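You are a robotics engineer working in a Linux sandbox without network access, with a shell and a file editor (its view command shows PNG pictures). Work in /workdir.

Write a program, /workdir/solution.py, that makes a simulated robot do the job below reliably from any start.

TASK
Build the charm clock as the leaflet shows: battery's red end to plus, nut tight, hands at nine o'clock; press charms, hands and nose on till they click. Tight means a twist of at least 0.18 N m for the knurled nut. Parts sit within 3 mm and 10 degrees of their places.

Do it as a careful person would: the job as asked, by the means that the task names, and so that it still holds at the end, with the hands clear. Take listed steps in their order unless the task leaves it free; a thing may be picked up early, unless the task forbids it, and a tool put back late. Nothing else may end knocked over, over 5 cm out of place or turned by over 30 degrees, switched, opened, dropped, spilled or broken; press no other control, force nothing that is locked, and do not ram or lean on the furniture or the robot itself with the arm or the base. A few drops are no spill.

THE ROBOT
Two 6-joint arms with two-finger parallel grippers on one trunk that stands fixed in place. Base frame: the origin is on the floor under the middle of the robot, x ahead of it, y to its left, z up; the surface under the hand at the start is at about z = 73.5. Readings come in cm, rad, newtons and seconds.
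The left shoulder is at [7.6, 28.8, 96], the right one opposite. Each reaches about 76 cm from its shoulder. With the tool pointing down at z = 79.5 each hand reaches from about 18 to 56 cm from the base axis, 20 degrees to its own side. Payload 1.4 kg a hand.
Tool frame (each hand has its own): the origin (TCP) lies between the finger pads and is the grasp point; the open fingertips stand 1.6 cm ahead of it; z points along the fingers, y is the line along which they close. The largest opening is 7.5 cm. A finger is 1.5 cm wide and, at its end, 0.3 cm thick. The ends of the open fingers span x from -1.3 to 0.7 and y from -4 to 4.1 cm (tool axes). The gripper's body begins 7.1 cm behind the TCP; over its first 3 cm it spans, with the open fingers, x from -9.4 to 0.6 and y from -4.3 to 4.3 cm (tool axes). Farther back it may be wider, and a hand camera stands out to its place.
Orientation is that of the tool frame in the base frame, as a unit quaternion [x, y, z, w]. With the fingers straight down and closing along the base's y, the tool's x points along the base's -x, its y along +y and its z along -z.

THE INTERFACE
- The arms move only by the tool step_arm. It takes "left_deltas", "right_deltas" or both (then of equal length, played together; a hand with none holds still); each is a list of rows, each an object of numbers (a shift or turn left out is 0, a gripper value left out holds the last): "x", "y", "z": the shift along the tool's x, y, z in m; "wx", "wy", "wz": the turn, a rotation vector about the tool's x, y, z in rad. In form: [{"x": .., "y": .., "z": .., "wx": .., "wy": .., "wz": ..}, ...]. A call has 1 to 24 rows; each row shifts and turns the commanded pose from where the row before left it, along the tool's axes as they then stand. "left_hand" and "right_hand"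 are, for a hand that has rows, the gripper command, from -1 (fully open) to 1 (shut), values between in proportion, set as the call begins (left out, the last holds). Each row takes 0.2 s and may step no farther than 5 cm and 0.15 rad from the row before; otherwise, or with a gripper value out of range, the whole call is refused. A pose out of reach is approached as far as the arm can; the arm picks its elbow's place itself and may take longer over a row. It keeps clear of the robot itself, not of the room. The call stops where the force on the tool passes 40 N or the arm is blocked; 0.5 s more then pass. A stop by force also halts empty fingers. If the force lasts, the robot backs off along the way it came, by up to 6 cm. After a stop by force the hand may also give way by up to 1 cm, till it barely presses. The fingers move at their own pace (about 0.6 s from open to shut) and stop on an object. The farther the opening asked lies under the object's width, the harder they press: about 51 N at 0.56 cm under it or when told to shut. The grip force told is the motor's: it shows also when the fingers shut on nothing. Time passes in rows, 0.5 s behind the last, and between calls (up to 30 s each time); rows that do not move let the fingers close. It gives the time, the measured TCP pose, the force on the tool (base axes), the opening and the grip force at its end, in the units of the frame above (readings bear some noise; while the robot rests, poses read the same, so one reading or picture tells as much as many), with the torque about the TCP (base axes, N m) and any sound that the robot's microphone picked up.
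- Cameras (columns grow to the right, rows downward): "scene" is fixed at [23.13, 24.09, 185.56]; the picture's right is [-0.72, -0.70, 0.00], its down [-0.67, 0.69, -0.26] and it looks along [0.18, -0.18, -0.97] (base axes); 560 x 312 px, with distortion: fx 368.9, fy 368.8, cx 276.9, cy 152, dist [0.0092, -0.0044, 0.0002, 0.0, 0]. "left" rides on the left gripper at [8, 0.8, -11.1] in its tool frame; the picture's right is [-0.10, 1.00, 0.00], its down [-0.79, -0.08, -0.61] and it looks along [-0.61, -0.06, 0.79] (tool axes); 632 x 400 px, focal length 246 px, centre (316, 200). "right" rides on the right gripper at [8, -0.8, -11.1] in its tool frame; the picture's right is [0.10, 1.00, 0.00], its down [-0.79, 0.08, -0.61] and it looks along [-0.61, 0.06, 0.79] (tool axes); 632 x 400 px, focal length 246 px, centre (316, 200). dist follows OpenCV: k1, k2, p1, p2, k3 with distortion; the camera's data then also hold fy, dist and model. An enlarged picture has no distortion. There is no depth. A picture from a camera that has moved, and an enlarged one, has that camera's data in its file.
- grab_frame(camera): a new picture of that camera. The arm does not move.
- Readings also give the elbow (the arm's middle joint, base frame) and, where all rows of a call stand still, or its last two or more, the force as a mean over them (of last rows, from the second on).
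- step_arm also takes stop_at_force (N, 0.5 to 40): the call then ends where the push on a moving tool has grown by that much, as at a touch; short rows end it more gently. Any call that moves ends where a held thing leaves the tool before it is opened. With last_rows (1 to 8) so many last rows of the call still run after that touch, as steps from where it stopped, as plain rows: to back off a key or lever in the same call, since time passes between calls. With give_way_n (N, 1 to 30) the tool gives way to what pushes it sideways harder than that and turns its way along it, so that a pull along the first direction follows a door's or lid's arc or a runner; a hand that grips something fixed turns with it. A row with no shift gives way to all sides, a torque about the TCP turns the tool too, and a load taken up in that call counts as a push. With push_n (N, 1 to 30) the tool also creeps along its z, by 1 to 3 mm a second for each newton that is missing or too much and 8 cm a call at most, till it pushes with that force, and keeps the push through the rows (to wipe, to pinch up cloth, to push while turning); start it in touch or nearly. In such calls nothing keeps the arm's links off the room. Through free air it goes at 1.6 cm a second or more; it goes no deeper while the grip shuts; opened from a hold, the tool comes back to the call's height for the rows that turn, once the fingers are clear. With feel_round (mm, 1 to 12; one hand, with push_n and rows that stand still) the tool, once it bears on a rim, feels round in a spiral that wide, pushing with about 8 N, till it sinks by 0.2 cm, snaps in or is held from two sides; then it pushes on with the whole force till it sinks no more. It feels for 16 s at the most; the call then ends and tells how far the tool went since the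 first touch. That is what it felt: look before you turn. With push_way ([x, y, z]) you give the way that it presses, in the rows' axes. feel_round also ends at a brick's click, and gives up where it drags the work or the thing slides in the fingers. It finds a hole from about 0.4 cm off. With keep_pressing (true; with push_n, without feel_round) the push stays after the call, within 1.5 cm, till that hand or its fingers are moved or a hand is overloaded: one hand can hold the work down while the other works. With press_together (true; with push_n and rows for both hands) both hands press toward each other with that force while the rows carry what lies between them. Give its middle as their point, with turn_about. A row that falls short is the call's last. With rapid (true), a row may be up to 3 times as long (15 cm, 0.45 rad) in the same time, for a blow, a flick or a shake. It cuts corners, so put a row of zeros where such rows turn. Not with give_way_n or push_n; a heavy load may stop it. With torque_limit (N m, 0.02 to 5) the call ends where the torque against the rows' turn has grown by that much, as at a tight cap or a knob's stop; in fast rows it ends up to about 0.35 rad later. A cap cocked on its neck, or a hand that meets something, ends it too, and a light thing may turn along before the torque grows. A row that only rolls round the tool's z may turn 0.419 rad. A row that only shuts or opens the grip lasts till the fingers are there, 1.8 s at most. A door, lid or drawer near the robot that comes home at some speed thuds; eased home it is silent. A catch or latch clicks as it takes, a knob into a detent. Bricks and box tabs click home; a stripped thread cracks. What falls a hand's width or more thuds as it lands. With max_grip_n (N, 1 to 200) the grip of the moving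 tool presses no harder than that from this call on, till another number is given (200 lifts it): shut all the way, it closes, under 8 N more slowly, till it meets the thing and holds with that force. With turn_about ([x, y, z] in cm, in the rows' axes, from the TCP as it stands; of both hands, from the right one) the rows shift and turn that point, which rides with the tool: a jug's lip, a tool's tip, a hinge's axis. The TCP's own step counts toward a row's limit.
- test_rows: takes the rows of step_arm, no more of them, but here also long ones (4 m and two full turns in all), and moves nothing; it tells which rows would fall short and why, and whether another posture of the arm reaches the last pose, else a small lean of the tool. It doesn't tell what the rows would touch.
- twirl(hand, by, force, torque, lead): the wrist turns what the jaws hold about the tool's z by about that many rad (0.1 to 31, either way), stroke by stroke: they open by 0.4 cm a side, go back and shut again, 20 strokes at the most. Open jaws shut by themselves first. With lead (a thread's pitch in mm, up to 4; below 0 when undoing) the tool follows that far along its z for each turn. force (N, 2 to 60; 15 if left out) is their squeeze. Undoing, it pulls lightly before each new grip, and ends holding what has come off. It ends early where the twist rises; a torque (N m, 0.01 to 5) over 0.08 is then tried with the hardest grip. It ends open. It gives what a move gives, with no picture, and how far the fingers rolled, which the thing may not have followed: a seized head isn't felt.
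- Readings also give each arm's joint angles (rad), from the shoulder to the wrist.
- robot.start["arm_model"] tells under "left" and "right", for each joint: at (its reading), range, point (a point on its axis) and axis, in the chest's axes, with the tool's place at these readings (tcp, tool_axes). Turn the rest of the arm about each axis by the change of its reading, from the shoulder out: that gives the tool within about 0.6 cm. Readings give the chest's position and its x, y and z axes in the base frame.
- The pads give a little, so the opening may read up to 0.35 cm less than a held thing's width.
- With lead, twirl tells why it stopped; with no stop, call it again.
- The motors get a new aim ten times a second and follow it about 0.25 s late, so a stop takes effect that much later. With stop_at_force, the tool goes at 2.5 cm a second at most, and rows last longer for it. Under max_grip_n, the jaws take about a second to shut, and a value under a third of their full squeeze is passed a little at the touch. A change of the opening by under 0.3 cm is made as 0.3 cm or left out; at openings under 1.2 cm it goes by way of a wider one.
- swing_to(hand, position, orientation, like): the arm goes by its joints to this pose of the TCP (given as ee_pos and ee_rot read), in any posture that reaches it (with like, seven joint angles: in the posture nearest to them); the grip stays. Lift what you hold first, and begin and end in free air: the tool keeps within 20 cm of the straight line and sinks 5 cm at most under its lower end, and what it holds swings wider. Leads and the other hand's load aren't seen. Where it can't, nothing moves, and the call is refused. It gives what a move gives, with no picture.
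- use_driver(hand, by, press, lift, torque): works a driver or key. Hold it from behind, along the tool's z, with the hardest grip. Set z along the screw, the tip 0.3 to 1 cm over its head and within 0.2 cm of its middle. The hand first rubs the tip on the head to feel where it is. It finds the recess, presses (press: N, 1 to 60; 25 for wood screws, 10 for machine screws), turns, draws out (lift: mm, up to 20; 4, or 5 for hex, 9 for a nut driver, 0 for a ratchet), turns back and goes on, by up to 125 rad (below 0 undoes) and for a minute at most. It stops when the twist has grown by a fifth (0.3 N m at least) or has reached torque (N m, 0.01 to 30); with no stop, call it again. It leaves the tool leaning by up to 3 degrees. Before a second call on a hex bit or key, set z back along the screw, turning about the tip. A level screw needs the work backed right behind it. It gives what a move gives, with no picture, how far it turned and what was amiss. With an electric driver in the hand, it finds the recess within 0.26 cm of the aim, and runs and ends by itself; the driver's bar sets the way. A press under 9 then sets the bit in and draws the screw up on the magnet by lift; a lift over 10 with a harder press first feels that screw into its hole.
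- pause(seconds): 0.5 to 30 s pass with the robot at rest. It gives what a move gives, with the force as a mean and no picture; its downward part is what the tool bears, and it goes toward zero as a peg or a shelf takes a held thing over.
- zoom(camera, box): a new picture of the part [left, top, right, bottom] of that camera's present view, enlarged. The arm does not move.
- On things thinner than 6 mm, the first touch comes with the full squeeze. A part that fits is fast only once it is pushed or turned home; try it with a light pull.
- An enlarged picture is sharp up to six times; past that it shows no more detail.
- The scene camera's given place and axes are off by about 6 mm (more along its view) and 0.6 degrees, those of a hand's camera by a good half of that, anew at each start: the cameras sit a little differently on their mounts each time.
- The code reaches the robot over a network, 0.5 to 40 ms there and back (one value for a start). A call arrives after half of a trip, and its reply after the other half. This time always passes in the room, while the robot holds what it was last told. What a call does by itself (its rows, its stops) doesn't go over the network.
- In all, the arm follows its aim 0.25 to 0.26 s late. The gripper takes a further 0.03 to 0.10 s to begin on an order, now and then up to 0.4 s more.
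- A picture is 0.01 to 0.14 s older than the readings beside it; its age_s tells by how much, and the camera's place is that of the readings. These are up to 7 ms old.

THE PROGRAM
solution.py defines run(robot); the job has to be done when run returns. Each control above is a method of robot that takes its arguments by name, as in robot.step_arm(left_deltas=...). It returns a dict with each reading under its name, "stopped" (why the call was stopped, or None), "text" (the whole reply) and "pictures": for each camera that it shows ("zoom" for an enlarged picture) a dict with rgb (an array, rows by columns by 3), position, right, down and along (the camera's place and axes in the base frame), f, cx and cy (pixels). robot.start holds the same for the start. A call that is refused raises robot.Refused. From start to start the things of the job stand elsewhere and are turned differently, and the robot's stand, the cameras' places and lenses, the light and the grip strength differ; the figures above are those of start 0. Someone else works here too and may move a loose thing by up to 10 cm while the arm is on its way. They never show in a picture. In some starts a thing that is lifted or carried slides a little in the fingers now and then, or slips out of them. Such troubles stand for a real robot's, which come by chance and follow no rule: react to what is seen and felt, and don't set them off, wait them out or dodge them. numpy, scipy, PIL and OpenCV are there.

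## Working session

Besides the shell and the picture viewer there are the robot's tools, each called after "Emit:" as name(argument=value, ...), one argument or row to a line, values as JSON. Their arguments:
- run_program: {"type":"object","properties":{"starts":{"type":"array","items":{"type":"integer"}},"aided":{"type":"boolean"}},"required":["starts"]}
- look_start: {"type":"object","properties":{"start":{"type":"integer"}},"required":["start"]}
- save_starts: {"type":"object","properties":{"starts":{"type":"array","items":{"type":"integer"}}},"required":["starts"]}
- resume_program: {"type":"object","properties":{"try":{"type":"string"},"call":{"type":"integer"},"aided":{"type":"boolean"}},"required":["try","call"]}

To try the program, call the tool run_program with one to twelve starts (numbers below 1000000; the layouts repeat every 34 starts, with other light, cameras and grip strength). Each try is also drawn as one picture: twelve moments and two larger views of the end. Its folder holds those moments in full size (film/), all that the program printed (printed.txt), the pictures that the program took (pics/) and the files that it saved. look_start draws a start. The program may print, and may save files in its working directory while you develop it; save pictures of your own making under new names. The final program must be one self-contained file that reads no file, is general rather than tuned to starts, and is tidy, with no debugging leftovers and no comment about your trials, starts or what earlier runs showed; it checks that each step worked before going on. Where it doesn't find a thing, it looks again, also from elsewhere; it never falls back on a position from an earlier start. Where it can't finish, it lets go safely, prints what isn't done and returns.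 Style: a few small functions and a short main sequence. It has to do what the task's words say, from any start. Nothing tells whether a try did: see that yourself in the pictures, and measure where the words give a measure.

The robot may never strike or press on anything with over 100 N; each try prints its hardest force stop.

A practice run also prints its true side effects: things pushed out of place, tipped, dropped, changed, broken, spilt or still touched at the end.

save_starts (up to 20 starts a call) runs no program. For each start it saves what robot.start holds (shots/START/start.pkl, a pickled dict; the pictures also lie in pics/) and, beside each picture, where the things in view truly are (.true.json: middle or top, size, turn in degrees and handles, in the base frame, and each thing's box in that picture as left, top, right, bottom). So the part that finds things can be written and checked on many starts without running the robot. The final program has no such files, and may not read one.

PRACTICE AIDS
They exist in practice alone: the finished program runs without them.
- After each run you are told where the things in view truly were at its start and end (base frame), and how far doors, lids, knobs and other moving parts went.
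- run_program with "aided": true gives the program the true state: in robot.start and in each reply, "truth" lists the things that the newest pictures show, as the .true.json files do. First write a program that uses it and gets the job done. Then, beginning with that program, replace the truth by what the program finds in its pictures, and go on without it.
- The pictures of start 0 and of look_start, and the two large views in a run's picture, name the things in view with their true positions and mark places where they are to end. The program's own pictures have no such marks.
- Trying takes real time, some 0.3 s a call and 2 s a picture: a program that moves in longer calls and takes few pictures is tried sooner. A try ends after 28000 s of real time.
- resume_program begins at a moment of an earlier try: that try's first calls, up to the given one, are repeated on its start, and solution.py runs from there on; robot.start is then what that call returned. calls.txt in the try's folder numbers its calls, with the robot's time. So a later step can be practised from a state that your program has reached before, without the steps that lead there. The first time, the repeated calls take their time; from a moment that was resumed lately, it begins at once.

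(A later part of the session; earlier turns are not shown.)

```bash
cd /workdir; cat src/d_arm.py src/e_calibrate.py
```

```text
# ---------------------------------------------------------------- the arms

SHOULDERS = {'left': shift(6, 30, 96), 'right': shift(6, -30, 96)}
UPPER_ARM, FOREARM, FOREARM_BEND, WRIST = 26.4, np.hypot(24.5, 6), np.arctan2(6, 24.5), 7.4
FLANGE = turn(1, np.pi) @ shift(4.4, 0, 16.63)
LOWEST = np.array([-2.0, -1.5, FOREARM_BEND + 0.15, -1.5, -1.45, -2.0])
HIGHEST = np.array([2.0, 2.0, 2.9, 1.5, 1.45, 2.0])
FRICTION_LAG, LOADED_LAG = np.array([7, 4, 6, 6, 6.5, 6]) / 1000, np.array([0, 9, 0, 0, 0, 0]) / 1000
BACKLASH = np.array([2.7, 0, 0, 0, 1, 0.5]) / 1000
STIFFNESS = np.array([80, 80, 80, 10, 10, 10]) * 100
WIDE_OPEN, FINGERTIP, PAD = 7.5, 1.6, np.array([-0.05, 0, 1.25])
HOVER, CRUISE = 4.0, TABLE + 11
# The camera, the gripper's body and the fingertips, in the tool frame.
CAMERA = np.vstack([block(7.2, 10.2, -2.2, 2.2, -12.4), block(7.2, 8.7, -2.2, 2.2, -10.2), block(2, 5, -2, 2, -10)])
BODY, TIPS = block(-9.4, 1, -5, 5, -7.1), block(-0.6, 0.6, -2.6, 2.6, FINGERTIP)


def forward(shoulder, joints):
    """The tool's pose(s) for six joint angles."""
    q = np.moveaxis(joints, -1, 0)
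    return (shoulder @ turn(2, q[0]) @ shift(2) @ turn(1, q[1]) @ shift(z=UPPER_ARM) @ turn(1, q[2])
            @ shift(-6, 0, 24.5) @ turn(1, q[3]) @ shift(z=WRIST) @ turn(1, -np.pi) @ turn(0, q[4]) @ turn(2, q[5]) @ FLANGE)


def inverse(shoulder, pose, least_bend=0.0):
    """The joint angles for the tool's pose(s). Where that is too far, the arm stretches toward it."""
    wrist = inv(shoulder) @ pose @ inv(FLANGE)
    swing = np.arctan2(wrist[..., 1, 3], wrist[..., 0, 3])
    m = turn(2, -swing) @ wrist
    dip = np.pi + np.arctan2(m[..., 0, 2], m[..., 2, 2])
    out, up = m[..., 0, 3] - 2 - WRIST * np.sin(dip), m[..., 2, 3] - WRIST * np.cos(dip)
    cosine = (out ** 2 + up ** 2 - UPPER_ARM ** 2 - FOREARM ** 2) / (2 * UPPER_ARM * FOREARM)
    bend = np.arccos(np.clip(cosine, -1, np.cos(least_bend)))
    lift = np.arctan2(out, up) - np.arctan2(FOREARM * np.sin(bend), UPPER_ARM + FOREARM * np.cos(bend))
    return np.stack([swing, lift, bend + FOREARM_BEND, dip - lift - bend - FOREARM_BEND,
                     np.arcsin(np.clip(-m[..., 1, 2], -1, 1)), np.arctan2(m[..., 1, 0], m[..., 1, 1])], -1)


def pointing(heading, pitch):
    """The tool's turn: fingers down, leaning forward by pitch, the camera looking along heading."""
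    return turn(2, heading) @ turn(1, np.pi - np.asarray(pitch))


def hand_points(opening):
    """Points on the fingers, the gripper's body and its camera, in the tool frame."""
    points = [CAMERA, BODY]
    for z in (1.6, 1.4, 1.0, 0.5, 0, -1, -2, -3, -4, -5.2):
        back, front, thick = (np.interp(-z, -FINGER[:, 0], column) for column in FINGER.T[1:])
        points += [[(x, side * (opening / 2 + y), z) for x in np.linspace(back, front, 5) for y in (0, thick) for side in (-1, 1)]]
    return np.vstack(points)


def clearance(poses):
    """How far the hand stays from the beam that carries the arms, and from their posts."""
    x, y, z = np.moveaxis(carry(poses, np.vstack([CAMERA, BODY, TIPS, (BODY + TIPS) / 2])), -1, 0)
    return np.minimum(np.maximum(x - BEAM_FRONT, z - BEAM_TOP), np.hypot(x - 6, abs(y) - 30) - POST_RADIUS).min(-1)


def as_rows(poses):
    steps = [untwist(inv(a) @ b) * [0.01, 0.01, 0.01, 1, 1, 1] for a, b in zip(poses, poses[1:])]
    return [dict(zip(('x', 'y', 'z', 'wx', 'wy', 'wz'), map(float, step))) for step in steps]


class Arm:
    """One arm with its camera. Its joints and poses are the true ones: the readings, corrected by the calibration."""

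    def __init__(self, robot, side):
        self.robot, self.side, self.shoulder = robot, side, SHOULDERS[side]
        self.offsets, self.sag, self.reading = np.zeros(6), np.zeros(2), None
        self.lag = self.load = np.zeros(6)
        self.clicked = False
        self.note(robot.start)
        data = robot.start['pictures'][side]
        self.given_lens = self.lens = inv(self.pose) @ camera_pose(data)
        self.focal, self.centre, self.size = data['f'], (data['cx'], data['cy']), np.array(data['rgb'].shape[1::-1])

    def note(self, reply):
        pose = shift(*reply[self.side + '_ee_pos'])
        pose[:3, :3] = Rotation.from_quat(reply[self.side + '_ee_rot']).as_matrix()
        motors = inverse(SHOULDERS[self.side], pose)
        self.reading = motors if self.reading is None else np.clip(self.reading, motors - BACKLASH, motors + BACKLASH)
        self.opening, self.torque, self.reply = reply[self.side + '_width'], reply[self.side + '_wrist_torque'][2], reply
        self.clicked |= any(sound in str(reply.get('heard')) for sound in ('snap', 'click'))

    def errors(self, joints):
        """What the true joint angles have more than the readings."""
        errors = np.zeros_like(joints) + self.offsets
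        errors[..., 1] += self.sag[0] * (np.sin(joints[..., 1]) - 0.5)
        errors[..., 3] += self.sag[1] * np.sin(joints[..., 1:4].sum(-1))
        return errors

    @property
    def joints(self):
        return self.reading + self.errors(self.reading)

    @property
    def pose(self):
        return forward(self.shoulder, self.joints)

    def margin(self, poses):
        """How far (rad) the joints stay from their limits at the pose(s); below 0 it is out of reach.

        The elbow's room counts less, as a stretched arm is unsteady. A centimetre to the robot's body counts as 0.1 rad.
        """
        joints = inverse(self.shoulder, poses)
        reading = joints - self.errors(joints)
        room = np.minimum((np.minimum(reading, joints) - LOWEST) * [1, 1, 0.45, 1, 1, 1], HIGHEST - reading).min(-1)
        return np.minimum(room, 0.1 * np.minimum(clearance(poses) + 1, clearance(forward(SHOULDERS[self.side], reading))))

    def send(self, rows, opening=None, **options):
        """Plays rows. Tells whether they were cut short."""
        if opening is not None:
            options[self.side + '_hand'] = float(np.clip(1 - 2 * opening / WIDE_OPEN, -1, 1))
        self.note(self.robot.step_arm(**{self.side + '_deltas': rows}, **options))
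        halted = bool(self.reply['stopped']) or 'out of reach' in self.reply['text']
        if halted or 'now the measured' in self.reply['text']:
            self.lag = self.load = np.zeros(6)
        log('step', self, rows=rows, options=options)  # DBG
        return halted

    def give(self, joints, push):
        """How far the aims must lie past these angles for the soft joints to press the fingers straight down."""
        steps = forward(self.shoulder, joints + 1e-4 * np.eye(6)) - forward(self.shoulder, joints)
        return -push * (steps @ np.r_[PAD, 1])[:, 2] / 1e-4 / STIFFNESS

    def follow(self, path, push=None, stride=4.0, rest=1, least=1, **options):
        """Goes through a list of joint angles. The last aim leads by as much as friction will hold each joint back.

        With push (N, 0 too) the hand expects to bear on something, and presses down with that force.
        Tells whether the way was cut short.
        """
        path = np.vstack([self.reading, np.clip(path - self.errors(np.array(path)), LOWEST, HIGHEST)])
        last = path[-1] - path[-2]
        way, far = np.sign(last), abs(last) > 0.015
        friction = FRICTION_LAG + LOADED_LAG * abs(np.sin(path[-1, 1]))
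        carried = self.lag if push is not None else np.clip(self.lag, -2.5 * friction, 2.5 * friction)
        slack = friction - carried * way
        loads = [self.load] + [self.give(joints, push or 0) for joints in path[1:]]
        aims = path + loads + np.array([self.lag] + [carried] * (len(path) - 1))
        aims[-1] += way * np.where(far, slack, np.maximum(slack, 0.001) * np.clip(abs(last) / 0.002, 0, 1) ** 2)
        rows = []
        for a, b in zip(aims, aims[1:]):
            poses = forward(self.shoulder, np.linspace(a, b, 9))
            length = sum(max(norm(six[:3]) / stride, norm(six[3:]) / 0.12) for six in map(untwist, inv(poses[:-1]) @ poses[1:]))
            count = max(int(max(length, abs(b - a)[:3].max() / 0.12)) + 1, least)
            rows += as_rows(forward(self.shoulder, np.linspace(a, b, count + 1)))
        rows += [{'x': 0}] * rest
        for first in range(0, len(rows), 24):
            if self.send(rows[first:first + 24], **options):
                return True
        self.load, self.lag = loads[-1], aims[-1] - loads[-1] - self.reading
        if push is None:
            self.lag = np.where(far, friction * way, np.clip(self.lag, -2.5 * friction, 2.5 * friction))
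        return False

    def press(self, push):
        """Presses down with a force from where the hand is."""
        self.follow([self.joints], push, stride=0.8, rest=2)

    def relax(self):
        """Takes back the aims' lead, so that nothing jumps when the fingers move."""
        aims = np.linspace(self.reading + self.lag + self.load, self.reading, 4)
        if not self.send(as_rows(forward(self.shoulder, aims))):
            self.lag, self.load = aims[-1] - self.reading, np.zeros(6)

    def line(self, pose):
        """Joint angles along the straight way from here to a pose."""
        start = self.pose
        way = untwist(inv(start) @ pose)
        count = int(max(norm(way[:3]) / 2, norm(way[3:]) / 0.1)) + 1
        return [inverse(self.shoulder, start @ twist(way * (k + 1) / count), 0.2) for k in range(count)]

    def go(self, path, **options):
        if path and self.follow(path, **options) and (self.reply['stopped'] or abs(self.joints - path[-1]).max() > 0.06):
            raise Trouble(f'the {self.side} arm met something')

    def move(self, pose, **options):
        self.go(self.line(pose), **options)

    def lift(self, height=HOVER):
        self.move(shift(z=height) @ self.pose, least=2, rest=2)

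    def come_down(self, pose, **options):
        """Goes to a pose from just above it, so that friction holds the joints back in a known way."""
        self.move(shift(z=1.0) @ pose, least=3, **options)
        self.move(pose, least=4, rest=3)

    def miss(self, pose):
        """How far the finger pads are from where they would be at that pose."""
        return (self.pose - pose)[:3] @ np.r_[PAD, 1]

    def raised(self, joints, height):
        """The posture nearest to this one in which no part of the hand is below that height."""
        for _ in range(4):
            pose = forward(self.shoulder, joints)
            missing = height - carry(pose, hand_points(WIDE_OPEN))[:, 2].min()
            if missing > 0.05:
                joints = inverse(self.shoulder, shift(z=missing) @ pose, 0.35)
                joints = np.clip(joints - self.offsets, LOWEST, HIGHEST) + self.offsets
        return joints

    def travel(self, pose, **options):
        """Goes up, across above everything on the table and if need be above the beam, and down to a pose."""
        start, goal = self.joints, inverse(self.shoulder, pose, 0.3)
        for cruise in (CRUISE, BEAM_TOP + 2):
            up, down = ([self.raised(joints, height) for height in np.linspace(TABLE, cruise, 4)[1:]] for joints in (start, goal))
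            across = [self.raised(joints, cruise) for joints in np.linspace(up[-1], down[-1], 6)[1:-1]]
            if clearance(forward(self.shoulder, np.linspace(up[-1:] + across, across + down[-1:], 5))).min() > 2:
                break
        path = [start] + up + across + down[::-1] + [goal]
        self.go([b for a, b in zip(path, path[1:]) if norm(a - b) > 1e-3], rest=2, **options)

    def park(self):
        outward = np.sign(self.shoulder[1, 3])
        pose = shift(20, 52 * outward, 98) @ pointing(outward, 0)
        if apart(self.pose, pose) > 3:
            self.travel(pose)

    def grip(self, opening, **options):
        before = self.reading
        if not self.send([{'x': 0}] * 3, opening, **options):
            self.lag = self.lag + before - self.reading

    def shut(self):
        """Shuts the fingers gently, so that nothing is flicked away, and then squeezes."""
        self.relax()
        self.grip(0, max_grip_n=6)
        self.grip(0, max_grip_n=200)

    def wait(self):
        self.send([{'x': 0}] * 4)

    def look(self, points=None, box=None):
        """A picture, enlarged to take in these points or that box."""
        camera = self.pose @ self.lens
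        if points is not None:
            pixels = Picture(np.zeros((8, 8, 3)), self.focal, self.centre, camera).project(points)
            box = np.clip([pixels.min(0), pixels.max(0)], 0, self.size).ravel()
        if box is None:
            data = self.robot.grab_frame(camera=self.side)['pictures'][self.side]
        else:
            half = self.size / 2 * np.clip(np.max(np.subtract(box[2:], box[:2]) / self.size), 1 / 5, 0.99)
            middle = np.clip(np.add(box[2:], box[:2]) / 2, half, self.size - half)
            data = self.robot.zoom(camera=self.side, box=[*map(float, middle - half), *map(float, middle + half)])['pictures']['zoom']
        log('pic', self, data=data)  # DBG
        return Picture(data['rgb'], data['f'], (data['cx'], data['cy']), camera, moved(finger_model(self.opening), self.pose))


# ---------------------------------------------------------------- calibration

def viewpoints(arm, place, count):
    """Well spread poses from which the hand camera sees a place clear of the fingers."""
    outward = np.arctan2(*(place - arm.shoulder[:3, 3])[1::-1])
    for distances in ((24, 29), (24, 29, 35, 42)):
        grid = np.meshgrid(outward + np.linspace(-1.5, 1.5, 11), np.linspace(-0.3, 0.75, 8), (-0.25, 0, 0.25), distances)
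        heading, pitch, roll, distance = (axis.ravel() for axis in grid)
        poses = pointing(heading, pitch) @ turn(0, roll)
        sight = carry(arm.lens, distance[:, None] * [0, -0.3, 0.95])
        poses[:, :3, 3] = place - (poses[:, :3, :3] @ sight[..., None])[..., 0]
        hand = carry(poses, hand_points(WIDE_OPEN))
        poses = poses[(arm.margin(poses) > 0.14) & (hand[..., 2].min(1) > CRUISE + 1) & (hand[..., 0].min(1) > 20)]
        if len(poses) > 35:
            break
    joints, chosen = inverse(arm.shoulder, poses) * [1, 1, 1, 1.5, 1.5, 0.7], [arm.joints]
    for _ in range(min(count, len(poses))):
        index = norm(joints[:, None] - chosen, axis=2).min(1).argmax() if len(chosen) > 1 else norm(joints - joints.mean(0), axis=1).argmin()
        chosen.append(joints[index])
        yield poses[index]


def around(thing, margin):
    """Points that enclose a thing with a margin."""
    points = points_of(thing.model)
    low, high = points.min(0), points.max(0)
    return carry(thing.pose, prism(oval(*(high - low)[:2] / 2 + margin, *(high + low)[:2] / 2), low[2], high[2]))


def find_large(picture, name, yaws=None, level=0.0):
    """The base or the dial in a picture whose camera pose may be some degrees off."""
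    even, mat, view = against_mat(picture)
    fits = [identify(picture, even, view, name, place + [0, 0, level], 5, (3, 3, 3, 0.1, 0.1, 0.2), 1.2, yaws)
            for place, area, _ in blobs(picture, even, mat, view) if 120 < area < 900]
    log_text('large', name, [round(thing.share, 2) for thing in fits])  # DBG
    return max((thing for thing in fits if thing.share > 0.72), key=lambda thing: thing.score, default=None)


# What is calibrated, as usual value and spread: joint offsets, sag, the shoulder's mount, the camera's mount.
USUAL = np.r_[np.zeros(6), 0.009, 0.01, 0, 0, -0.5, 0, -0.01, np.zeros(6)]
SPREAD = np.r_[0.01, 0.015, 0.015, 0.07, 0.04, 0.04, 0.005, 0.005, 3, 3, 0.6, 0.008, 0.008, [0.3] * 3, [0.006] * 3]


def adjust(arm, sightings, base, first):
    """Fits an arm's errors to its sightings of the base and of its own fingers. Returns each sighting's misfit.

    The first arm also places the base.
    """
    readings, bases, fingers = map(np.array, zip(*sightings))
    start, ahead = base.pose, np.array([0, 0.7, 1.3, 1.14, 0, 0])

    def misfit(values):
        own = USUAL + SPREAD * values[3:]
        arm.offsets, arm.sag, arm.lens = own[:6], own[6:8], twist(own[13:]) @ arm.given_lens
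        arm.shoulder = SHOULDERS[arm.side] @ twist(np.r_[own[8:13], 0])
        base.pose = flat(*start[:2, 3] + values[:2] * first, TABLE, yaw_of(start) + values[2] * first)
        seen = inv(base.pose) @ forward(arm.shoulder, readings + arm.errors(readings)) @ arm.lens @ bases
        return np.r_[np.ravel(np.c_[untwist(seen) / [0.07, 0.07, 0.06, 0.003, 0.003, 0.003],
                                    untwist(arm.lens @ fingers) / [0.08, 0.04, 0.08, 0.02, 0.02, 0.01]]),
                     (forward(arm.shoulder, ahead + arm.errors(ahead)) - forward(SHOULDERS[arm.side], ahead))[:2, 3] / 0.8,
                     values[:3] / 10, values[3:]]

    fit = least_squares(misfit, np.zeros(3 + len(USUAL)))
    fit = least_squares(misfit, fit.x, loss='soft_l1', f_scale=2)
    log_text('cal', len(sightings), np.sqrt(np.mean(fit.fun[:-24] ** 2)), base.pose[:2, 3], np.degrees(arm.offsets), fit.x[9:])  # DBG
    return norm(misfit(fit.x)[:12 * len(sightings)].reshape(-1, 12), axis=1)


def find_fingers(arm, picture):
    """Where a picture shows the fingers, and the share of their outline."""
    fits = []
    for step in np.vstack([np.zeros(3), np.eye(3), -np.eye(3)]):
        start = arm.pose @ shift(*0.8 * step)
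        fits.append(refine(picture, finger_model(arm.opening), arm.pose, [1] * 3 + [0.02] * 3, 1.5, before=[], start=start))
        if fits[-1][1] > 0.8:
            break
    return max(fits, key=lambda fit: fit[1])


def calibrate(arm, base, first):
    """Calibrates an arm from several views of the base."""
    sightings = []
    for pose in viewpoints(arm, base.pose[:3, 3], 14):
        arm.travel(pose)
        arm.grip(WIDE_OPEN)
        tag('cal')  # DBG
        picture = arm.look(np.vstack([around(base, 1.5 if len(sightings) > 1 else 5), carry(arm.pose, block(0, 0, -4.5, 4.5, -1, 2))]))
        if len(sightings) > 1:
            seen = Thing('base', *refine(picture, base.model, base.pose, (1, 1, 1, 0.04, 0.04, 0.04), 1.2))
        else:
            seen = find_large(picture, 'base', yaw_of(base.pose) + np.array([-0.1, 0, 0.1]))
        fingers, share = find_fingers(arm, picture)
        log_text('seen', seen and seen.share, share)  # DBG
        if seen and seen.share > 0.68 and share > 0.65:
            sightings.append((arm.reading, *inv(picture.camera) @ [seen.pose, fingers]))
            misfits = adjust(arm, sightings, base, first)
            if len(sightings) > 5 and misfits.max() > 5:
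                log_text('OUTLIER', misfits)  # DBG
                del sightings[misfits.argmax()]
                adjust(arm, sightings, base, first)
        if len(sightings) == 8:
            break
    if len(sightings) < 5:
        raise Trouble(f'the {arm.side} arm could not be calibrated')
```

```bash
cd /workdir; cat src/f_bench.py src/g_plan.py
```

```text
# ---------------------------------------------------------------- what lies where

def lookouts(arm, more_swing=0, more_roll=0):
    """Poses from which an arm's camera covers its half of the table, from ever more sides. Angles are in degrees."""
    side = np.sign(arm.shoulder[1, 3])
    for swing, roll in ((-11, 11), (-38, 0), (16, 0)):
        for lift, bend, dip in ((35, 62, 83), (16, 93, 83), (46, 47, 72)):
            yield forward(arm.shoulder, np.radians([swing * side + more_swing, lift, bend, dip, 0, roll * side + more_roll]))


class Bench:
    """The two arms, and what is known of the things on the table."""

    def __init__(self, robot):
        self.arms = [Arm(robot, 'left'), Arm(robot, 'right')]
        self.base, self.load, self.tight = None, None, False
        self.loose, self.fitted, self.tried, self.upset = [], [], [], set()
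        self.dice = np.random.default_rng(0)

    def use(self, arm):
        for other in self.arms:
            if other is not arm:
                other.park()

    def set_up(self):
        """Finds the base, calibrates both arms on it and looks the table over."""
        self.use(self.arms[0])
        base = self.find_base(self.arms[0])
        for arm in self.arms:
            self.use(arm)
            calibrate(arm, base, arm is self.arms[0])
            for pose in list(lookouts(arm))[:3]:
                self.scan(arm, pose, ['dial', *SMALL_PARTS])
        self.base = base

    def find_base(self, arm):
        for pose in lookouts(arm):
            arm.travel(pose)
            tag('find')  # DBG
            base = find_large(arm.look(), 'base')
            if base:
                return base
        raise Trouble('the base is not to be seen')

    def scan(self, arm, pose, names):
        self.use(arm)
        arm.travel(pose, opening=WIDE_OPEN)
        tag('tile')  # DBG
        if 'dial' in names and not self.known('dial'):
            self.loose += filter(None, [find_large(arm.look(), 'dial')])
        width, height = arm.size / 2
        for left in (0, width / 2, width):
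            self.notice(arm.look(box=[left, 0, left + width, height]), set(names) - {'dial'})

    def kinds(self, names):
        """The kinds to look for. After a mishap, a part may lie any way up."""
        return [kind for kind in KINDS if kind in names or part_of(kind) in self.upset.intersection(names)]

    def screen(self, picture):
        """Marks the clock, with a little room round it, as hiding the mat in this picture."""
        if self.base:
            picture.screens += moved(self.base.model + self.clock(), self.base.pose @ np.diag([1.03, 1.03, 1, 1]))
        return picture

    def notice(self, picture, names):
        for thing in spot(self.screen(picture), self.kinds(names)):
            rivals = [other for other in self.loose if thing.overlaps(other)]
            if all(thing.score > other.score or self.surplus(thing.part) < 0 < self.surplus(other.part) for other in rivals):
                self.loose = [other for other in self.loose if other not in rivals] + [thing]

    def look_around(self, arm, place, name):
        """Looks for a thing that is not where it was: at once from here, then from above that place."""
        self.notice(arm.look(), [name])
        for pose in list(viewpoints(arm, np.r_[place[:2], TABLE], 2)):
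            arm.travel(pose, opening=WIDE_OPEN)
            tag('around')  # DBG
            if name == 'dial':
                self.loose += filter(None, [None if self.known(name) else find_large(arm.look(), name)])
            else:
                self.notice(arm.look(place + prism(oval(13), 0)), [name])

    def look_on_clock(self, arm, name):
        """Looks for a thing that may have fallen on the clock."""
        self.use(arm)
        place = next(step.place for step in STEPS if step.name == name)
        level = DIAL_SEAT + DIAL_FACE if self.fitted[1:] else BASE_TOP
        places = np.vstack([prism(oval(7.5, count=9), level), [[0, 0, max(level, DIAL_SEAT)], place[:3, 3]]])
        for pose in list(viewpoints(arm, self.base.pose[:3, 3], 3)):
            arm.travel(pose, opening=WIDE_OPEN)
            self.locate(arm, reach=1.2)
            tag('onclock')  # DBG
            picture, clock = arm.look(around(self.base, 4)), moved(self.clock(), self.base.pose)
            even, _, view = against_mat(picture)
            even = erased(picture, even, clock)
            fits = [identify(picture, even, view, name, place, 3.5, LEANING, 0.3, behind=clock) for place in carry(self.base.pose, places)]
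            fitted = [Thing(thing.name, self.base.pose @ thing.pose) for thing in self.fitted if thing.name == name]
            best = max(fits, key=lambda fit: fit.score * (not any(map(fit.overlaps, fitted + self.known(name)))))
            log_text('on clock', name, best.share, best.likeness, (inv(self.base.pose) @ best.pose)[:3, 3], np.degrees(lean_of(best.pose)))  # DBG
            if best.share > 0.55 and best.score > 0.8:
                return self.loose.append(best)

    def known(self, name):
        """The best seen loose things of a name, as many as are still needed."""
        things = sorted((thing for thing in self.loose if thing.part == name), key=lambda thing: -thing.score)
        return things[:len(things) - self.surplus(name)]

    def surplus(self, name):
        """How many more things of a name seem to lie about than are still needed."""
        return sum(thing.part == name for thing in self.loose) - sum(step.name == name for step in STEPS[len(self.fitted):])

    def find(self, name):
        """The loose things of a name. If none is known, the arms search the table."""
        for rounds in (slice(3), slice(3, None)):
            for arm in self.arms[::-1]:
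                for pose in list(lookouts(arm, *self.dice.uniform(-8, 8, 2)))[rounds]:
                    if not self.known(name):
                        self.scan(arm, pose, [name])
        for arm in self.arms:
            if not self.known(name) and name != 'dial':
                self.look_on_clock(arm, name)
        if not self.known(name):
            self.upset.add(name)
            raise Trouble(f'no {name} is to be seen')
        return self.known(name)

    def bears(self, thing):
        """Whether a loose thing lies on the clock."""
        return thing.pose[2, 3] > TABLE + 0.7 and apart(thing.pose, self.base.pose) < 11 + thing.radius

    def resting(self, thing):
        """A loose thing's pose, set level on the table unless it lies on the clock."""
        return thing.pose if self.bears(thing) else flat(*thing.pose[:2, 3], TABLE, yaw_of(thing.pose))

    def close_up(self, arm, thing, margin):
        """A picture of a loose thing, what shows behind it, and how far it may lie from where it was seen."""
        picture = arm.look(around(thing, margin))
        return (picture, moved(self.clock(), self.base.pose), LEANING) if self.bears(thing) else (self.screen(picture), (), LYING)

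    def confirm(self, arm, thing):
        """Looks at a loose thing from close by and corrects its pose. Tells whether it is still there."""
        tag('hover')  # DBG
        picture, behind, spread = self.close_up(arm, thing, 2)
        even, _, view = against_mat(picture)
        place, reach = np.r_[thing.middle[:2], thing.pose[2, 3] if behind else TABLE], 0.6 if behind or thing.radius > 9 else 0.25
        matched = identify(picture, erased(picture, even, behind), view, thing.name, place, 2, spread, reach, behind=behind)
        refitted = Thing(thing.name, *refine(picture, thing.model, thing.pose, spread, 2 * reach, behind))
        seen = max(matched, refitted, key=lambda fit: fit.share + 0.1 * (fit is matched))
        log_text('hover', thing.name, matched.share, matched.likeness, refitted.share, (seen.middle - thing.middle), np.degrees(wrap(yaw_of(seen.pose) - yaw_of(thing.pose))), 'z', seen.pose[2, 3] - TABLE)  # DBG
        others = [] if seen.share > 0.7 or behind else filter(seen.overlaps, spot(picture, self.kinds(SMALL_PARTS)))
        others = [other for other in others if other.name != thing.name and other.share > seen.share + 0.2]
        self.loose += others
        if others: log_text('MISTAKEN', others[0].name, others[0].share)  # DBG
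        if others or seen.share < 0.4:
            return False
        thing.pose = min(seen.turns(), key=lambda pose: norm(pose[:3, :3] - thing.pose[:3, :3]))
        return True

    def clock(self):
        """A model of the clock as far as it is built. What may sit a little off its place is not traced."""
        names = [thing.name for thing in self.fitted]
        layers = [] if 'dial' in names else list(self.base.model)
        for thing in self.fitted[names.index('dial') if 'dial' in names else 0:]:
            layers += [layer._replace(traced=layer.traced and thing.name == 'dial') for layer in thing.layers]
        stacked = [points_of(thing.layers)[:, 2].max() for thing in self.fitted if not thing.pose[:2, 3].any()]
        return layers + (shaft_model(max(stacked)) if stacked else [])

    def locate(self, arm, before=(), reach=0.6):
        """Corrects the clock's pose from where the hand is, as the base may slide. Tells whether it was seen."""
        prior = flat(*self.base.pose[:2, 3], TABLE, yaw_of(self.base.pose))
        for widen in (1, 2.5):
            tag('clock')  # DBG
            picture = arm.look(around(self.base, 1.5))
            pose, share = refine(picture, self.clock(), prior, (0.6, 0.6, 0.25, 0.01, 0.01, 0.06), reach * widen,
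                                 before=[*before, *picture.screens], start=self.base.pose)
            log_text('clock', share, untwist(inv(self.base.pose) @ pose) * [1, 1, 1, 57.3, 57.3, 57.3], 'z', pose[2, 3] - TABLE)  # DBG
            if share > 0.5:
                self.base.pose = pose
                return True
            arm.wait()
        return False

    def find_clock(self, arm):
        """Looks for the clock from high above, wherever it may have got to."""
        mounted = any(thing.name == 'dial' for thing in self.fitted)
        self.use(arm)
        for pose in list(viewpoints(arm, self.base.pose[:3, 3], 4)):
            arm.travel(pose, opening=WIDE_OPEN)
            if self.locate(arm, reach=1.2):
                return
            seen = find_large(arm.look(), 'dial' if mounted else 'base', level=DIAL_SEAT * mounted)
            if seen:
                self.base.pose = flat(*seen.pose[:2, 3], TABLE, yaw_of(seen.pose))
                if self.locate(arm, reach=1.5):
                    return
        raise Trouble('the clock is not to be seen')

    def relief(self, without, additions=()):
        lying = [layer for thing in self.loose if thing is not without for layer in thing.layers]
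        return Relief(moved([*self.clock(), *additions], self.base.pose), lying)


class Relief:
    """A map of how high things stand, and a second one that leaves a wide berth round the clock."""
    CELL, CORNER, SHAPE = 0.2, np.array([0, -80]), (450, 800)

    def __init__(self, clock, others):
        clock, others = self.draw(clock), self.draw(others)
        self.heights = cv2.dilate(np.maximum(clock, others), np.ones((3, 3), np.uint8))
        self.berth = cv2.dilate(clock + (clock > TABLE), cv2.getStructuringElement(cv2.MORPH_ELLIPSE, (9, 9)))

    def draw(self, layers):
        heights = np.full(self.SHAPE, TABLE, np.float32)
        for piece in sorted((piece for layer in layers for piece in layer.pieces), key=lambda piece: piece[:, 2].max()):
            cv2.fillConvexPoly(heights, cv2.convexHull(np.array(self.cells(piece)[::-1]).T.copy()), float(piece[:, 2].max()))
        return heights

    def cells(self, points):
        cells = np.clip(np.round((points[..., :2] - self.CORNER) / self.CELL), 0, np.subtract(self.SHAPE, 1))
        return tuple(np.moveaxis(cells.astype(np.int32), -1, 0))

    def blocked(self, points, heights):
        """For each set of points: the share that lies below a map."""
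        return (points[..., 2] < heights[self.cells(points)] + 0.1).mean(-1)

    def free_spots(self, radius):
        """Places on the mat, within easy reach, that have nothing standing within that radius."""
        room = ndimage.distance_transform_edt(self.heights <= TABLE) * self.CELL
        places = np.array([(x, y, TABLE) for x in range(24, 54, 2) for y in range(-36, 46, 2)])
        rooms, spots = np.minimum(room[self.cells(places)], places[:, 0] - BEAM_FRONT), []
        for index in np.argsort(-np.minimum(rooms, radius + 3) + 0.01 * norm(places[:, :2] - [32, 5], axis=1)):
            if rooms[index] > radius and all(norm(places[index] - spot) > 7 for spot in spots):
                spots.append(places[index])
        return spots[:12]


# ---------------------------------------------------------------- choosing a hold

# A hold: the tool's pose in the part's frame, the part's width between the jaws, a cost, and whether it serves for fitting.
Hold = namedtuple('Hold', 'tool width cost exact')
# A move: with which arm and hold to take a thing, where to bring it, and whether that is its place on the clock.
Move = namedtuple('Move', 'cost thing arm hold stop final')
DETOUR, CRAMPED = 1.0, 20


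def tool_on(grip, pitch):
    """The tool's pose in a part's frame for a grip. Slanted fingers touch with a corner, so they are set a little ahead."""
    tool, ahead = pointing(grip.heading, pitch), np.interp(pitch, [-0.5, -0.1, 0.2, 0.4, 0.95], [-0.4, 0, 0, 0.15, 0.35])
    height = grip.tip - carry(tool, hand_points(0))[:, 2].min()
    return shift(*carry(flat(grip.x, grip.y, 0, grip.heading), [ahead, 0, 0])[:2] - carry(tool, PAD)[:2], height) @ tool


def holds_on(name, tried=()):
    """All holds on a kind of part. Those near one that was tried before cost more."""
    holds = []
    for pitch in np.radians([*range(-30, 50, 6), 51, 54]):
        for grip in KINDS[name].grips:
            tool = tool_on(grip, pitch)
            repeats = sum(norm((tool - other.tool)[:3, :3]) < 0.5 for other in tried)
            holds.append(Hold(tool, grip.width, grip.cost + 3 * (pitch - 0.05) ** 2 + 0.5 * max(repeats - 1, 0), grip.cost < 3))
    return holds


def sight_lines(arm, tools):
    """Points between the camera, as it hovers over each of these poses, and the near side of what lies there."""
    near, camera = carry(tools, [[1.3, -1, 1], [1.3, 1, 1]]), carry(tools, [arm.lens[:3, 3]]) + [0, 0, HOVER]
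    return np.concatenate([near + share * (camera - near) for share in np.linspace(0.15, 0.9, 12)], axis=1)


def strain(arm, poses, holds, relief, gap):
    """For each pose of a part and each hold: how awkward that is for an arm; infinite where it cannot be done.

    The gap is what the fingers need to open. With a wide one the part is on the table, and the clock must be well away.
    """
    tools = np.reshape(poses, (-1, 1, 4, 4)) @ np.array([hold.tool for hold in holds])
    margin = np.minimum(arm.margin(tools), arm.margin(shift(z=HOVER) @ tools))
    result = np.where(margin > 0.03, np.interp(margin, [0.03, 0.13, 0.25], [4, 0.6, 0]), np.inf)
    for index, hold in enumerate(holds):
        able = np.flatnonzero(result[:, index] < np.inf)
        if len(able):
            narrow, wide = (carry(tools[able, index], hand_points(hold.width + room)) for room in (gap, gap + 0.8))
            cost = 0.5 * (relief.blocked(wide, relief.heights) > 0)
            if gap > 0.5:
                share = relief.blocked(wide, relief.berth) + relief.blocked(sight_lines(arm, tools[able, index]), relief.heights)
                cost += CRAMPED * ((share > 0) + 3 * share)
            result[able, index] += np.where(relief.blocked(narrow, relief.heights) > 0, np.inf, cost)
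    return result


def best_holds(arm, poses, holds, relief, gap, extra=0):
    """The cheapest holds for a part in any of its equal poses: cost, hold and pose of each."""
    costs = strain(arm, poses, holds, relief, gap) + [hold.cost for hold in holds] + extra
    return [(costs[:, index].min(), holds[index], poses[costs[:, index].argmin()])
            for index in np.argsort(costs.min(0)) if costs[:, index].min() < np.inf]


def tipping_holds(arm, thing, stops, holds, relief):
    """The cheapest holds for tipping a fallen thing by nearly a quarter turn, over a stop where that can be done again."""
    tip = turn(0, -1.4 * np.sin(KINDS[thing.name].grips[0].heading))
    tip = shift(z=0.2 - carry(tip, points_of(thing.model))[:, 2].min()) @ tip
    leaning = [hold for hold in holds if hold.tool[2, 0] < -0.7]
    return best_holds(arm, stops @ tip, leaning, relief, 1.0, strain(arm, stops, leaning, relief, 1.0)) if stops else []


def route(bench, thing, goal, direct=True):
    """The cheapest next move toward the goal, or for a fallen thing toward lying upright.

    Where no single hold suits both ends, the thing is first set down on a free spot, turned to suit the next hold.
    """
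    relief, room, holds = bench.relief(thing), bench.relief(thing, FINISHED), holds_on(thing.name, bench.tried)
    exact = [hold for hold in holds if hold.exact]
    stops = [flat(*spot, yaw) for spot in room.free_spots(thing.radius + 1.5) for yaw in np.radians(np.arange(0, 360, 15))]
    picks = {arm: best_holds(arm, [bench.resting(thing)], holds, relief, 1.0) for arm in bench.arms}
    fits = {arm: tipping_holds(arm, thing, stops, exact, relief) if thing.fallen
            else best_holds(arm, Thing(thing.name, goal).turns(), exact, relief, 0.4) for arm in bench.arms}
    moves = [Move(cost + other, thing, arm, hold, pose, not thing.fallen) for arm in bench.arms for cost, hold, _ in picks[arm]
             for other, same, pose in fits[arm] if direct and same is hold]
    if stops and min((move.cost for move in moves), default=np.inf) > DETOUR:
        onward = np.full(len(stops), np.inf)
        for arm in bench.arms:
            if fits[arm]:
                costs, chosen, _ = zip(*fits[arm][:20])
                onward = np.minimum(onward, (strain(arm, stops, chosen, room, 1.0) + costs + [hold.cost for hold in chosen]).min(1))
        for arm in bench.arms:
            if picks[arm]:
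                costs, chosen, _ = zip(*picks[arm][:30])
                total = 0.5 * (strain(arm, stops, chosen, relief, 1.0) + costs) + onward[:, None] + DETOUR
                total += 0.005 * np.array([[apart(stop, thing.pose)] for stop in stops])
                stop, index = np.unravel_index(total.argmin(), total.shape)
                moves.append(Move(total.min(), thing, arm, chosen[index], stops[stop], False))
    return min(moves, key=lambda move: move.cost, default=Move(np.inf, thing, *[None] * 4))


def hemmed_in(bench, thing):
    """Whether the finished clock would keep both hands from a thing, or hide it from their cameras."""
    relief, holds = bench.relief(thing, FINISHED), holds_on(thing.name)
    return all(cost > CRAMPED for arm in bench.arms for cost, _, _ in best_holds(arm, [bench.resting(thing)], holds, relief, 1.4))
```

```bash
cd /workdir; cat src/h_handle.py src/i_fit.py src/j_main.py
```

```text
# ---------------------------------------------------------------- picking up and putting down

class Load:
    """A thing between an arm's fingers, with its pose in the tool frame."""

    def __init__(self, arm, thing, grasp):
        self.arm, self.thing, self.grasp = arm, thing, grasp

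    @property
    def pose(self):
        return self.arm.pose @ self.grasp

    @property
    def layers(self):
        return moved(self.thing.model, self.pose)

    @property
    def gone(self):
        return self.arm.opening < 0.6

    @property
    def tips(self):
        """The fingertips' height above the thing's underside."""
        return carry(inv(self.grasp), hand_points(0))[:, 2].min()

    def tool_at(self, pose, above=0.0):
        return shift(z=above) @ pose @ inv(self.grasp)

    def height(self, pose):
        return self.pose[2, 3] - pose[2, 3]

    def check(self, behind=()):
        """Looks at how the thing sits in the fingers, where it may have turned or slid."""
        if self.gone:
            raise Trouble(f'the {self.thing.part} slipped out')
        tag('held')  # DBG
        prior, model = self.pose, self.thing.model
        picture = self.arm.look(around(Thing(self.thing.name, prior), 0.7))
        fits = [refine(picture, model, prior, (0.3, 0.3, 0.15, 0.015, 0.015, 0.15), 0.4, behind)]
        if fits[0][1] < 0.55:
            guesses = [shift(*slide * self.arm.pose[:3, 0]) @ prior @ turn(2, yaw) for slide in (0, -0.5, 0.5) for yaw in (0, -0.3, 0.3)]
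            fits += [refine(picture, model, guess, (0.4, 0.4, 0.25, 0.06, 0.06, 0.2), 0.5, behind) for guess in guesses]
        pose, share = max(fits, key=lambda fit: fit[1] + 0.1 * (fit is fits[0]))
        log_text('held', self.thing.name, [round(fit[1], 2) for fit in fits], untwist(inv(prior) @ pose) * [1, 1, 1, 57.3, 57.3, 57.3], self.arm.opening)  # DBG
        if share > 0.25:
            self.grasp = inv(self.arm.pose) @ pose
        return share > 0.25

    def let_go(self, gap):
        self.arm.relax()
        self.arm.grip(min(self.arm.opening + gap, WIDE_OPEN))
        self.arm.lift()

    def put_down(self, stop):
        """Sets the thing down on the table. From a tipped stop it settles into its next stance."""
        self.arm.travel(self.tool_at(stop, 1.2))
        self.check()
        self.arm.follow(self.arm.line(self.tool_at(stop, -0.15)), least=4)
        if self.height(stop) > 1.5:
            raise Trouble(f'the {self.thing.part} cannot be set down')
        pose, kind = self.pose, KINDS[self.thing.name]
        if self.thing.fallen and lean_of(stop) > 1:
            self.thing.name, pose = kind.tips_to, pose @ kind.stance @ inv(KINDS[kind.tips_to].stance)
        self.thing.pose = flat(*pose[:2, 3], TABLE, yaw_of(pose))
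        log_text('put', self.pose[:3, 3] - stop[:3, 3], self.arm.reply[self.arm.side + '_contact_force'])  # DBG
        self.let_go(1.3)


def take_hold(bench, move):
    """Brings the open fingers round a thing until a picture shows them well placed, and shuts them.

    Returns None if the thing is not held as planned.
    """
    thing, arm, hold = move.thing, move.arm, move.hold
    opening, aim = min(hold.width + 1.4, WIDE_OPEN), np.zeros(3)
    for attempt in range(7):
        arm.come_down(shift(*aim) @ thing.pose @ hold.tool, opening=opening)
        aim -= 0.4 * np.clip(arm.miss(thing.pose @ hold.tool), -0.3, 0.3)
        tag('round')  # DBG
        picture, behind, spread = bench.close_up(arm, thing, 0.8)
        pose, share = refine(picture, thing.model, thing.pose, np.divide(spread, 2), 0.4, behind)
        log_text('   round', share, 'by reading', arm.miss(thing.pose @ hold.tool), 'seen', arm.miss(pose @ hold.tool))  # DBG
        if share > 0.35:
            thing.pose = pose
        miss = norm(arm.miss(thing.pose @ hold.tool) / [0.5, 0.5, 0.14 + 0.015 * attempt])
        if miss < 1:
            break
        arm.lift()
        if miss > 5 or attempt == 6:
            return None
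    grasp = inv(arm.pose) @ thing.pose
    load = Load(arm, thing, shift(y=inv(hold.tool)[1, 3] - grasp[1, 3]) @ grasp)
    arm.shut()
    log_text('gripped', arm.opening, hold.width, arm.miss(thing.pose @ hold.tool), arm.reply[arm.side + '_grip_force'])  # DBG
    if not load.gone and (not hold.exact or abs(arm.opening + 0.1 - hold.width) < 0.45):
        seen = load.check(behind)
        log_text('   grasp error', (inv(load.grasp) - hold.tool)[:3] @ np.r_[PAD, 1], 'tips', load.tips)  # DBG
        if not move.final or seen and load.tips > KINDS[thing.name].least_tip:
            return load
    return load.let_go(opening - arm.opening)


def pick_up(bench, move):
    """Takes a thing off the table. Returns None if it has to be looked at again first."""
    thing, arm, hold = move.thing, move.arm, move.hold
    bench.tried.append(hold)
    bench.use(arm)
    arm.travel(shift(z=HOVER) @ thing.pose @ hold.tool, opening=min(hold.width + 2, WIDE_OPEN))
    before = thing.pose
    if not bench.confirm(arm, thing):
        bench.loose.remove(thing)
        bench.look_around(arm, before[:3, 3], thing.part)
        return None
    if norm(untwist(inv(before) @ thing.pose) * [1, 1, 1, 0, 0, 5]) > 1.5 or arm.margin(bench.resting(thing) @ hold.tool) < 0.02:
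        return None
    bench.load = take_hold(bench, move)
    if bench.load:
        arm.lift()
    return bench.load


def next_move(bench, things, goal, direct=True):
    move = min((route(bench, thing, goal, direct) for thing in things), key=lambda move: move.cost - move.thing.score)
    if move.arm: log_text('route', move.thing.name, move.thing.pose[:2, 3], move.cost, move.arm.side, 'final' if move.final else move.stop[:2, 3], 'pitch', np.degrees(np.arcsin(-move.hold.tool[2, 0])), 'width', move.hold.width)  # DBG
    return move if move.cost < np.inf else None


def fetch(bench, step):
    """Takes up a step's part in a hold that suits its place. Returns the load and that place, turned to suit."""
    for _ in range(14):
        things = bench.find(step.name)
        move = next_move(bench, things, bench.base.pose @ step.place)
        if not move:
            bench.loose = [thing for thing in bench.loose if thing not in things]
            raise Trouble(f'the {step.name} is out of reach')
        load = pick_up(bench, move)
        if load and move.final:
            return load, inv(bench.base.pose) @ move.stop
        if load:
            load.put_down(move.stop)
            bench.load = None
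    raise Trouble(f'the {step.name} could not be taken up')


def bring_near(bench, step):
    """Moves the step's parts that would be hard to get at beside the finished clock."""
    for _ in range(6):
        things = [thing for thing in bench.known(step.name) if hemmed_in(bench, thing)]
        move = things and next_move(bench, things, bench.base.pose @ step.place, direct=False)
        if not move:
            return
        load = pick_up(bench, move)
        if load:
            load.put_down(move.stop)
            bench.load = None


def set_aside(bench):
    """Raises the hands, and sets down on a free spot what one of them still holds."""
    for arm in bench.arms:
        if arm.pose[2, 3] < CRUISE:
            arm.relax()
            if arm.follow([arm.raised(arm.joints, height) for height in np.linspace(arm.pose[2, 3], CRUISE, 6)], least=2):
                arm.move(shift(x=3) @ arm.pose)
    load = bench.load
    if load and not load.gone:
        relief = bench.relief(load.thing, FINISHED)
        stops = [flat(*spot, yaw_of(load.pose) + yaw) for spot in relief.free_spots(load.thing.radius + 1.5) for yaw in (0, -0.8, 0.8)]
        choices = best_holds(load.arm, stops, [Hold(inv(load.grasp), load.arm.opening, 0, False)], relief, 1.0)
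        load.put_down(choices[0][2] if choices else load.thing.pose)
        bench.load = None


def recover(bench):
    """After a mishap: frees the hands, looks for what has slipped, and finds the clock anew."""
    if bench.load:
        bench.upset.add(bench.load.thing.part)
    set_aside(bench)
    load, bench.load = bench.load, None
    if load:
        name, place, count = load.thing.part, load.pose[:3, 3], len(bench.known(load.thing.part))
        bench.loose.remove(load.thing)
        bench.look_around(load.arm, place, name)
        if len(bench.known(name)) < count and name != 'dial':
            bench.look_on_clock(load.arm, name)
    if bench.base and not any(map(bench.bears, bench.known('dial'))):
        bench.find_clock(bench.arms[0])


# ---------------------------------------------------------------- fitting the parts

TOUCH, PRESSES, NUT_PUSH, TIGHT = 3, (8, 16, 22), 7, 0.36


def lower(load, goal, step):
    """Lowers a load in short moves, each aimed anew, until it is down or does not yield to a light push."""
    arm, stalls, push = load.arm, 0, 0
    arm.move(load.tool_at(goal, step.entry + 0.4), least=4)
    report('near', load, goal)  # DBG
    for _ in range(20):
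        height = load.height(goal)
        if stalls < 2:
            arm.follow(arm.line(load.tool_at(goal, max(height - 0.7, step.rest - 0.35))), push, least=5)
        else:
            push = TOUCH
            arm.press(push)
        report('down', load, goal)  # DBG
        stalls = stalls + 1 if load.height(goal) > height - 0.2 else 0
        if load.gone or load.height(goal) < step.rest + 0.1 or stalls == 3:
            break
    if stalls < 3:
        arm.press(TOUCH)


def press_home(arm):
    """Presses harder and harder until it clicks. Tells whether it did."""
    for push in PRESSES:
        if not arm.clicked:
            arm.press(push)
            log_text('   press', push, arm.reply[arm.side + '_contact_force'], arm.clicked)  # DBG
    return arm.clicked


def seat(bench, load, place, step):
    """Brings a load down on its place and presses it home. Where it does not go in, it is lifted and aimed anew.

    The dial hides the shaft from the camera, so its aim goes round the expected place instead.
    A part that has had a mishap and will not click is taken to be face down, which may look just the same.
    """
    arm, blind, aim, refusals = load.arm, step.name == 'dial', np.zeros(2), 0
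    arm.travel(load.tool_at(bench.base.pose @ place, step.entry + 1.5))
    for attempt in range(9):
        if not blind and not bench.locate(arm, load.layers):
            raise Trouble('the clock has moved')
        load.check(moved(bench.clock(), bench.base.pose))
        if load.tips < KINDS[step.name].least_tip - 0.02 * max(6 - attempt, 0):
            raise Trouble(f'the {step.name} has slid too deep between the fingers')
        arm.clicked = False
        lower(load, shift(*aim) @ bench.base.pose @ place, step)
        report('touch', load, bench.base.pose @ place)  # DBG
        if not blind:
            bench.locate(arm, load.layers)
        miss = (load.pose - bench.base.pose @ place)[:3, 3]
        log_text('   MISS', step.name, arm.side, 'aim', aim * 10, 'miss', miss * 10, 'tips', load.tips)  # DBG
        entered = not load.gone and miss[2] < step.rest + 0.5 and norm(miss[:2]) < step.slack
        seated = arm.clicked or entered and (not step.clicks or press_home(arm))
        arm.press(0)
        if seated:
            return
        arm.lift(max(step.entry - miss[2], 0) + 4.5)
        refusals += entered
        if refusals == 3:
            break
        arm.move(load.tool_at(bench.base.pose @ place, max(step.entry, miss[2]) + 1.5), least=2, rest=2)
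        aim = oval(0.3, count=7)[3 * attempt % 7] * (attempt > 0) if blind else aim - 0.5 * np.clip(miss[:2], -0.2, 0.2)
    if refusals == 3 and f'{step.name}, face down' in bench.kinds([step.name]):
        load.thing.name += ', face down'
    raise Trouble(f'the {step.name} does not go on')


def nut_strokes(bench):
    """The arm with the best stroke round the shaft, and its tool's poses relative to the nut's seat."""
    axis, choices = bench.base.pose @ shift(z=DIAL_SEAT + MUZZLE_TOP), []
    for arm in bench.arms:
        outward = np.arctan2(*(axis - arm.shoulder)[1::-1, 3])
        for pitch in np.arange(0.1, 0.7, 0.05):
            tools = np.array([tool_on(Grip(heading, 0, 0, 0, 0.3, 0), pitch) for heading in outward + np.arange(2, -2, -0.06)])
            able = arm.margin(shift(*axis[:3, 3]) @ tools) > 0.12
            runs, _ = ndimage.label(able)
            tools = tools[able & (runs == np.bincount(runs[able], minlength=1).argmax())]
            choices.append((min(len(tools), 45) - 40 * pitch + 20 * (len(tools) > 12), arm, tools))
    return max(choices, key=lambda choice: choice[0])[1:]


def screw(arm, tools, slow):
    """Turns the gripped nut through these poses, leaning on it so that the clock stays put.

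    Once the twist has grown it goes on in a few short steps. Returns how many of these are left, or None when the nut is tight.
    """
    done = 0
    while done < len(tools) - 1 and arm.opening > 2:
        part = tools[done + 1:done + (2 if slow else 22)]
        stopped = arm.follow(list(inverse(arm.shoulder, part)), NUT_PUSH, rest=2 if slow else 0, least=3 if slow else 1,
                             **({} if slow else {'torque_limit': 0.12}))
        log_text('screw', slow, arm.torque, (arm.pose @ np.r_[PAD, 1] - tools[0] @ np.r_[PAD, 1])[:3], np.degrees(yaw_of(arm.pose @ turn(1, np.pi))), arm.opening, arm.reply[arm.side + '_contact_force'][2], stopped)  # DBG
        if slow and arm.torque > TIGHT:
            return None
        slow = 3 if stopped or arm.torque > 0.13 else max(slow - 1, 0)
        done = max(done + 1, norm(tools[:, :3, :3] - arm.pose[:3, :3], axis=(1, 2)).argmin())
    return slow


def nut_gap(bench, arm):
    """How far the camera sees the nut above its seat."""
    if not bench.locate(arm, reach=1.2):
        raise Trouble('the clock has moved')
    dial, nut = (Thing(thing.name, bench.base.pose @ thing.pose) for thing in bench.fitted[1:3])
    tag('nut')  # DBG
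    picture = arm.look(around(nut, 1.5))
    pose, _ = refine(picture, nut.model, nut.pose, (0.05, 0.05, 0.5, 0.005, 0.005, 0.01), 0.4, dial.layers,
                     moved(shaft_model(5.9), bench.base.pose) + picture.screens)
    log_text('nut gap', (pose - nut.pose)[2, 3], _)  # DBG
    return (pose - nut.pose)[2, 3]


def tighten(bench):
    """Screws the nut down stroke by stroke until the twist shows that it is tight."""
    arm, tools = nut_strokes(bench)
    bench.use(arm)
    slow = 0
    for stroke in range(1500 // len(tools)):
        axis = shift(*carry(bench.base.pose, [0, 0, DIAL_SEAT + MUZZLE_TOP]))
        if stroke:
            back = norm(tools[:, :3, :3] - arm.pose[:3, :3], axis=(1, 2)).argmin()
            arm.follow(list(inverse(arm.shoulder, shift(z=1.2) @ axis @ tools[back::-1][::-2][::-1])), rest=3)
        else:
            arm.travel(shift(z=1.2) @ axis @ tools[0], opening=4.2)
        if not bench.locate(arm, reach=1.2):
            raise Trouble('the clock has moved')
        axis = shift(*carry(bench.base.pose, [0, 0, DIAL_SEAT + MUZZLE_TOP]))
        for _ in range(3):
            arm.come_down(axis @ tools[0])
            if norm(arm.miss(axis @ tools[0]) / [0.5, 0.5, 0.3]) < 1:
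                break
        arm.grip(0)
        if abs(arm.opening - 2.45) < 0.25:
            level = shift(z=(arm.pose - axis @ tools[0])[2, 3])
            log_text('nut grip', arm.opening, (arm.pose - axis @ tools[0])[:3, 3])  # DBG
            arm.press(NUT_PUSH)
            slow = screw(arm, level @ axis @ tools, slow)
        arm.relax()
        arm.grip(4.2)
        if slow is None:
            arm.lift()
            if nut_gap(bench, arm) > 0.25:
                raise Trouble('the nut has stuck above its seat')
            bench.tight = True
            return
    raise Trouble('the nut does not get tight')


def fit(bench, step):
    """Does one step of the leaflet."""
    load, place = fetch(bench, step)
    seat(bench, load, place, step)
    bench.load = None
    bench.loose.remove(load.thing)
    bench.fitted.append(Thing(step.name, place))
    load.let_go(0.8)
    bench.locate(load.arm, reach=1.2)
    tag('after'); load.arm.look(around(Thing(step.name, bench.base.pose @ place), 1))  # DBG
    log_text('truth', [(t['centre'], t['foot_top_z'], t['yaw'], t['tilt']) for t in load.arm.robot.last.get('truth', []) if step.name in t['name'] and norm(t['centre'][:2] - (bench.base.pose @ place)[:2, 3]) < 4], (bench.base.pose @ place)[:3, 3], np.degrees(yaw_of(bench.base.pose @ place)))  # DBG


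# ---------------------------------------------------------------- the job

ATTEMPTS = 8


def persist(bench, action, *arguments):
    """Does something, and after a mishap sorts things out and tries again."""
    bench.tried = []
    for attempt in range(ATTEMPTS):
        try:
            if attempt:
                recover(bench)
            return action(bench, *arguments)
        except Trouble:
            log_text('TROUBLE', sys.exc_info()[1])  # DBG
            bench.tried += bench.tried[-1:]
            if attempt == ATTEMPTS - 1:
                raise


def build(bench):
    if bench.base: return resume(bench)  # DBG
    persist(bench, Bench.set_up)
    snap(bench, 'setup'); log_text('LOOSE', sorted(t.name for t in bench.loose))  # DBG
    for step in STEPS[2:]:
        persist(bench, bring_near, step)
    snap(bench, 'near'); return resume(bench)  # DBG
    for step in STEPS:
        persist(bench, fit, step)
        if step.name == 'nut':
            persist(bench, tighten)


def withdraw(bench):
    """Lets go of what is held and takes both hands out of the way."""
    set_aside(bench)
    for arm in bench.arms:
        arm.park()


def run(robot):
    bench = Bench(robot)
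    try:
        build(bench)
        print('The clock is built.')
    except (Trouble, robot.Refused) as trouble:
        left = [step.name for step in STEPS[len(bench.fitted):]]
        print(f'Stopped, as {trouble}. Not done:', ', '.join(['tightening the nut'] * (not bench.tight) + left))
    for _ in range(ATTEMPTS):
        try:
            return withdraw(bench)
        except (Trouble, robot.Refused) as trouble:
            print(f'The hands are not clear yet, as {trouble}.')
```

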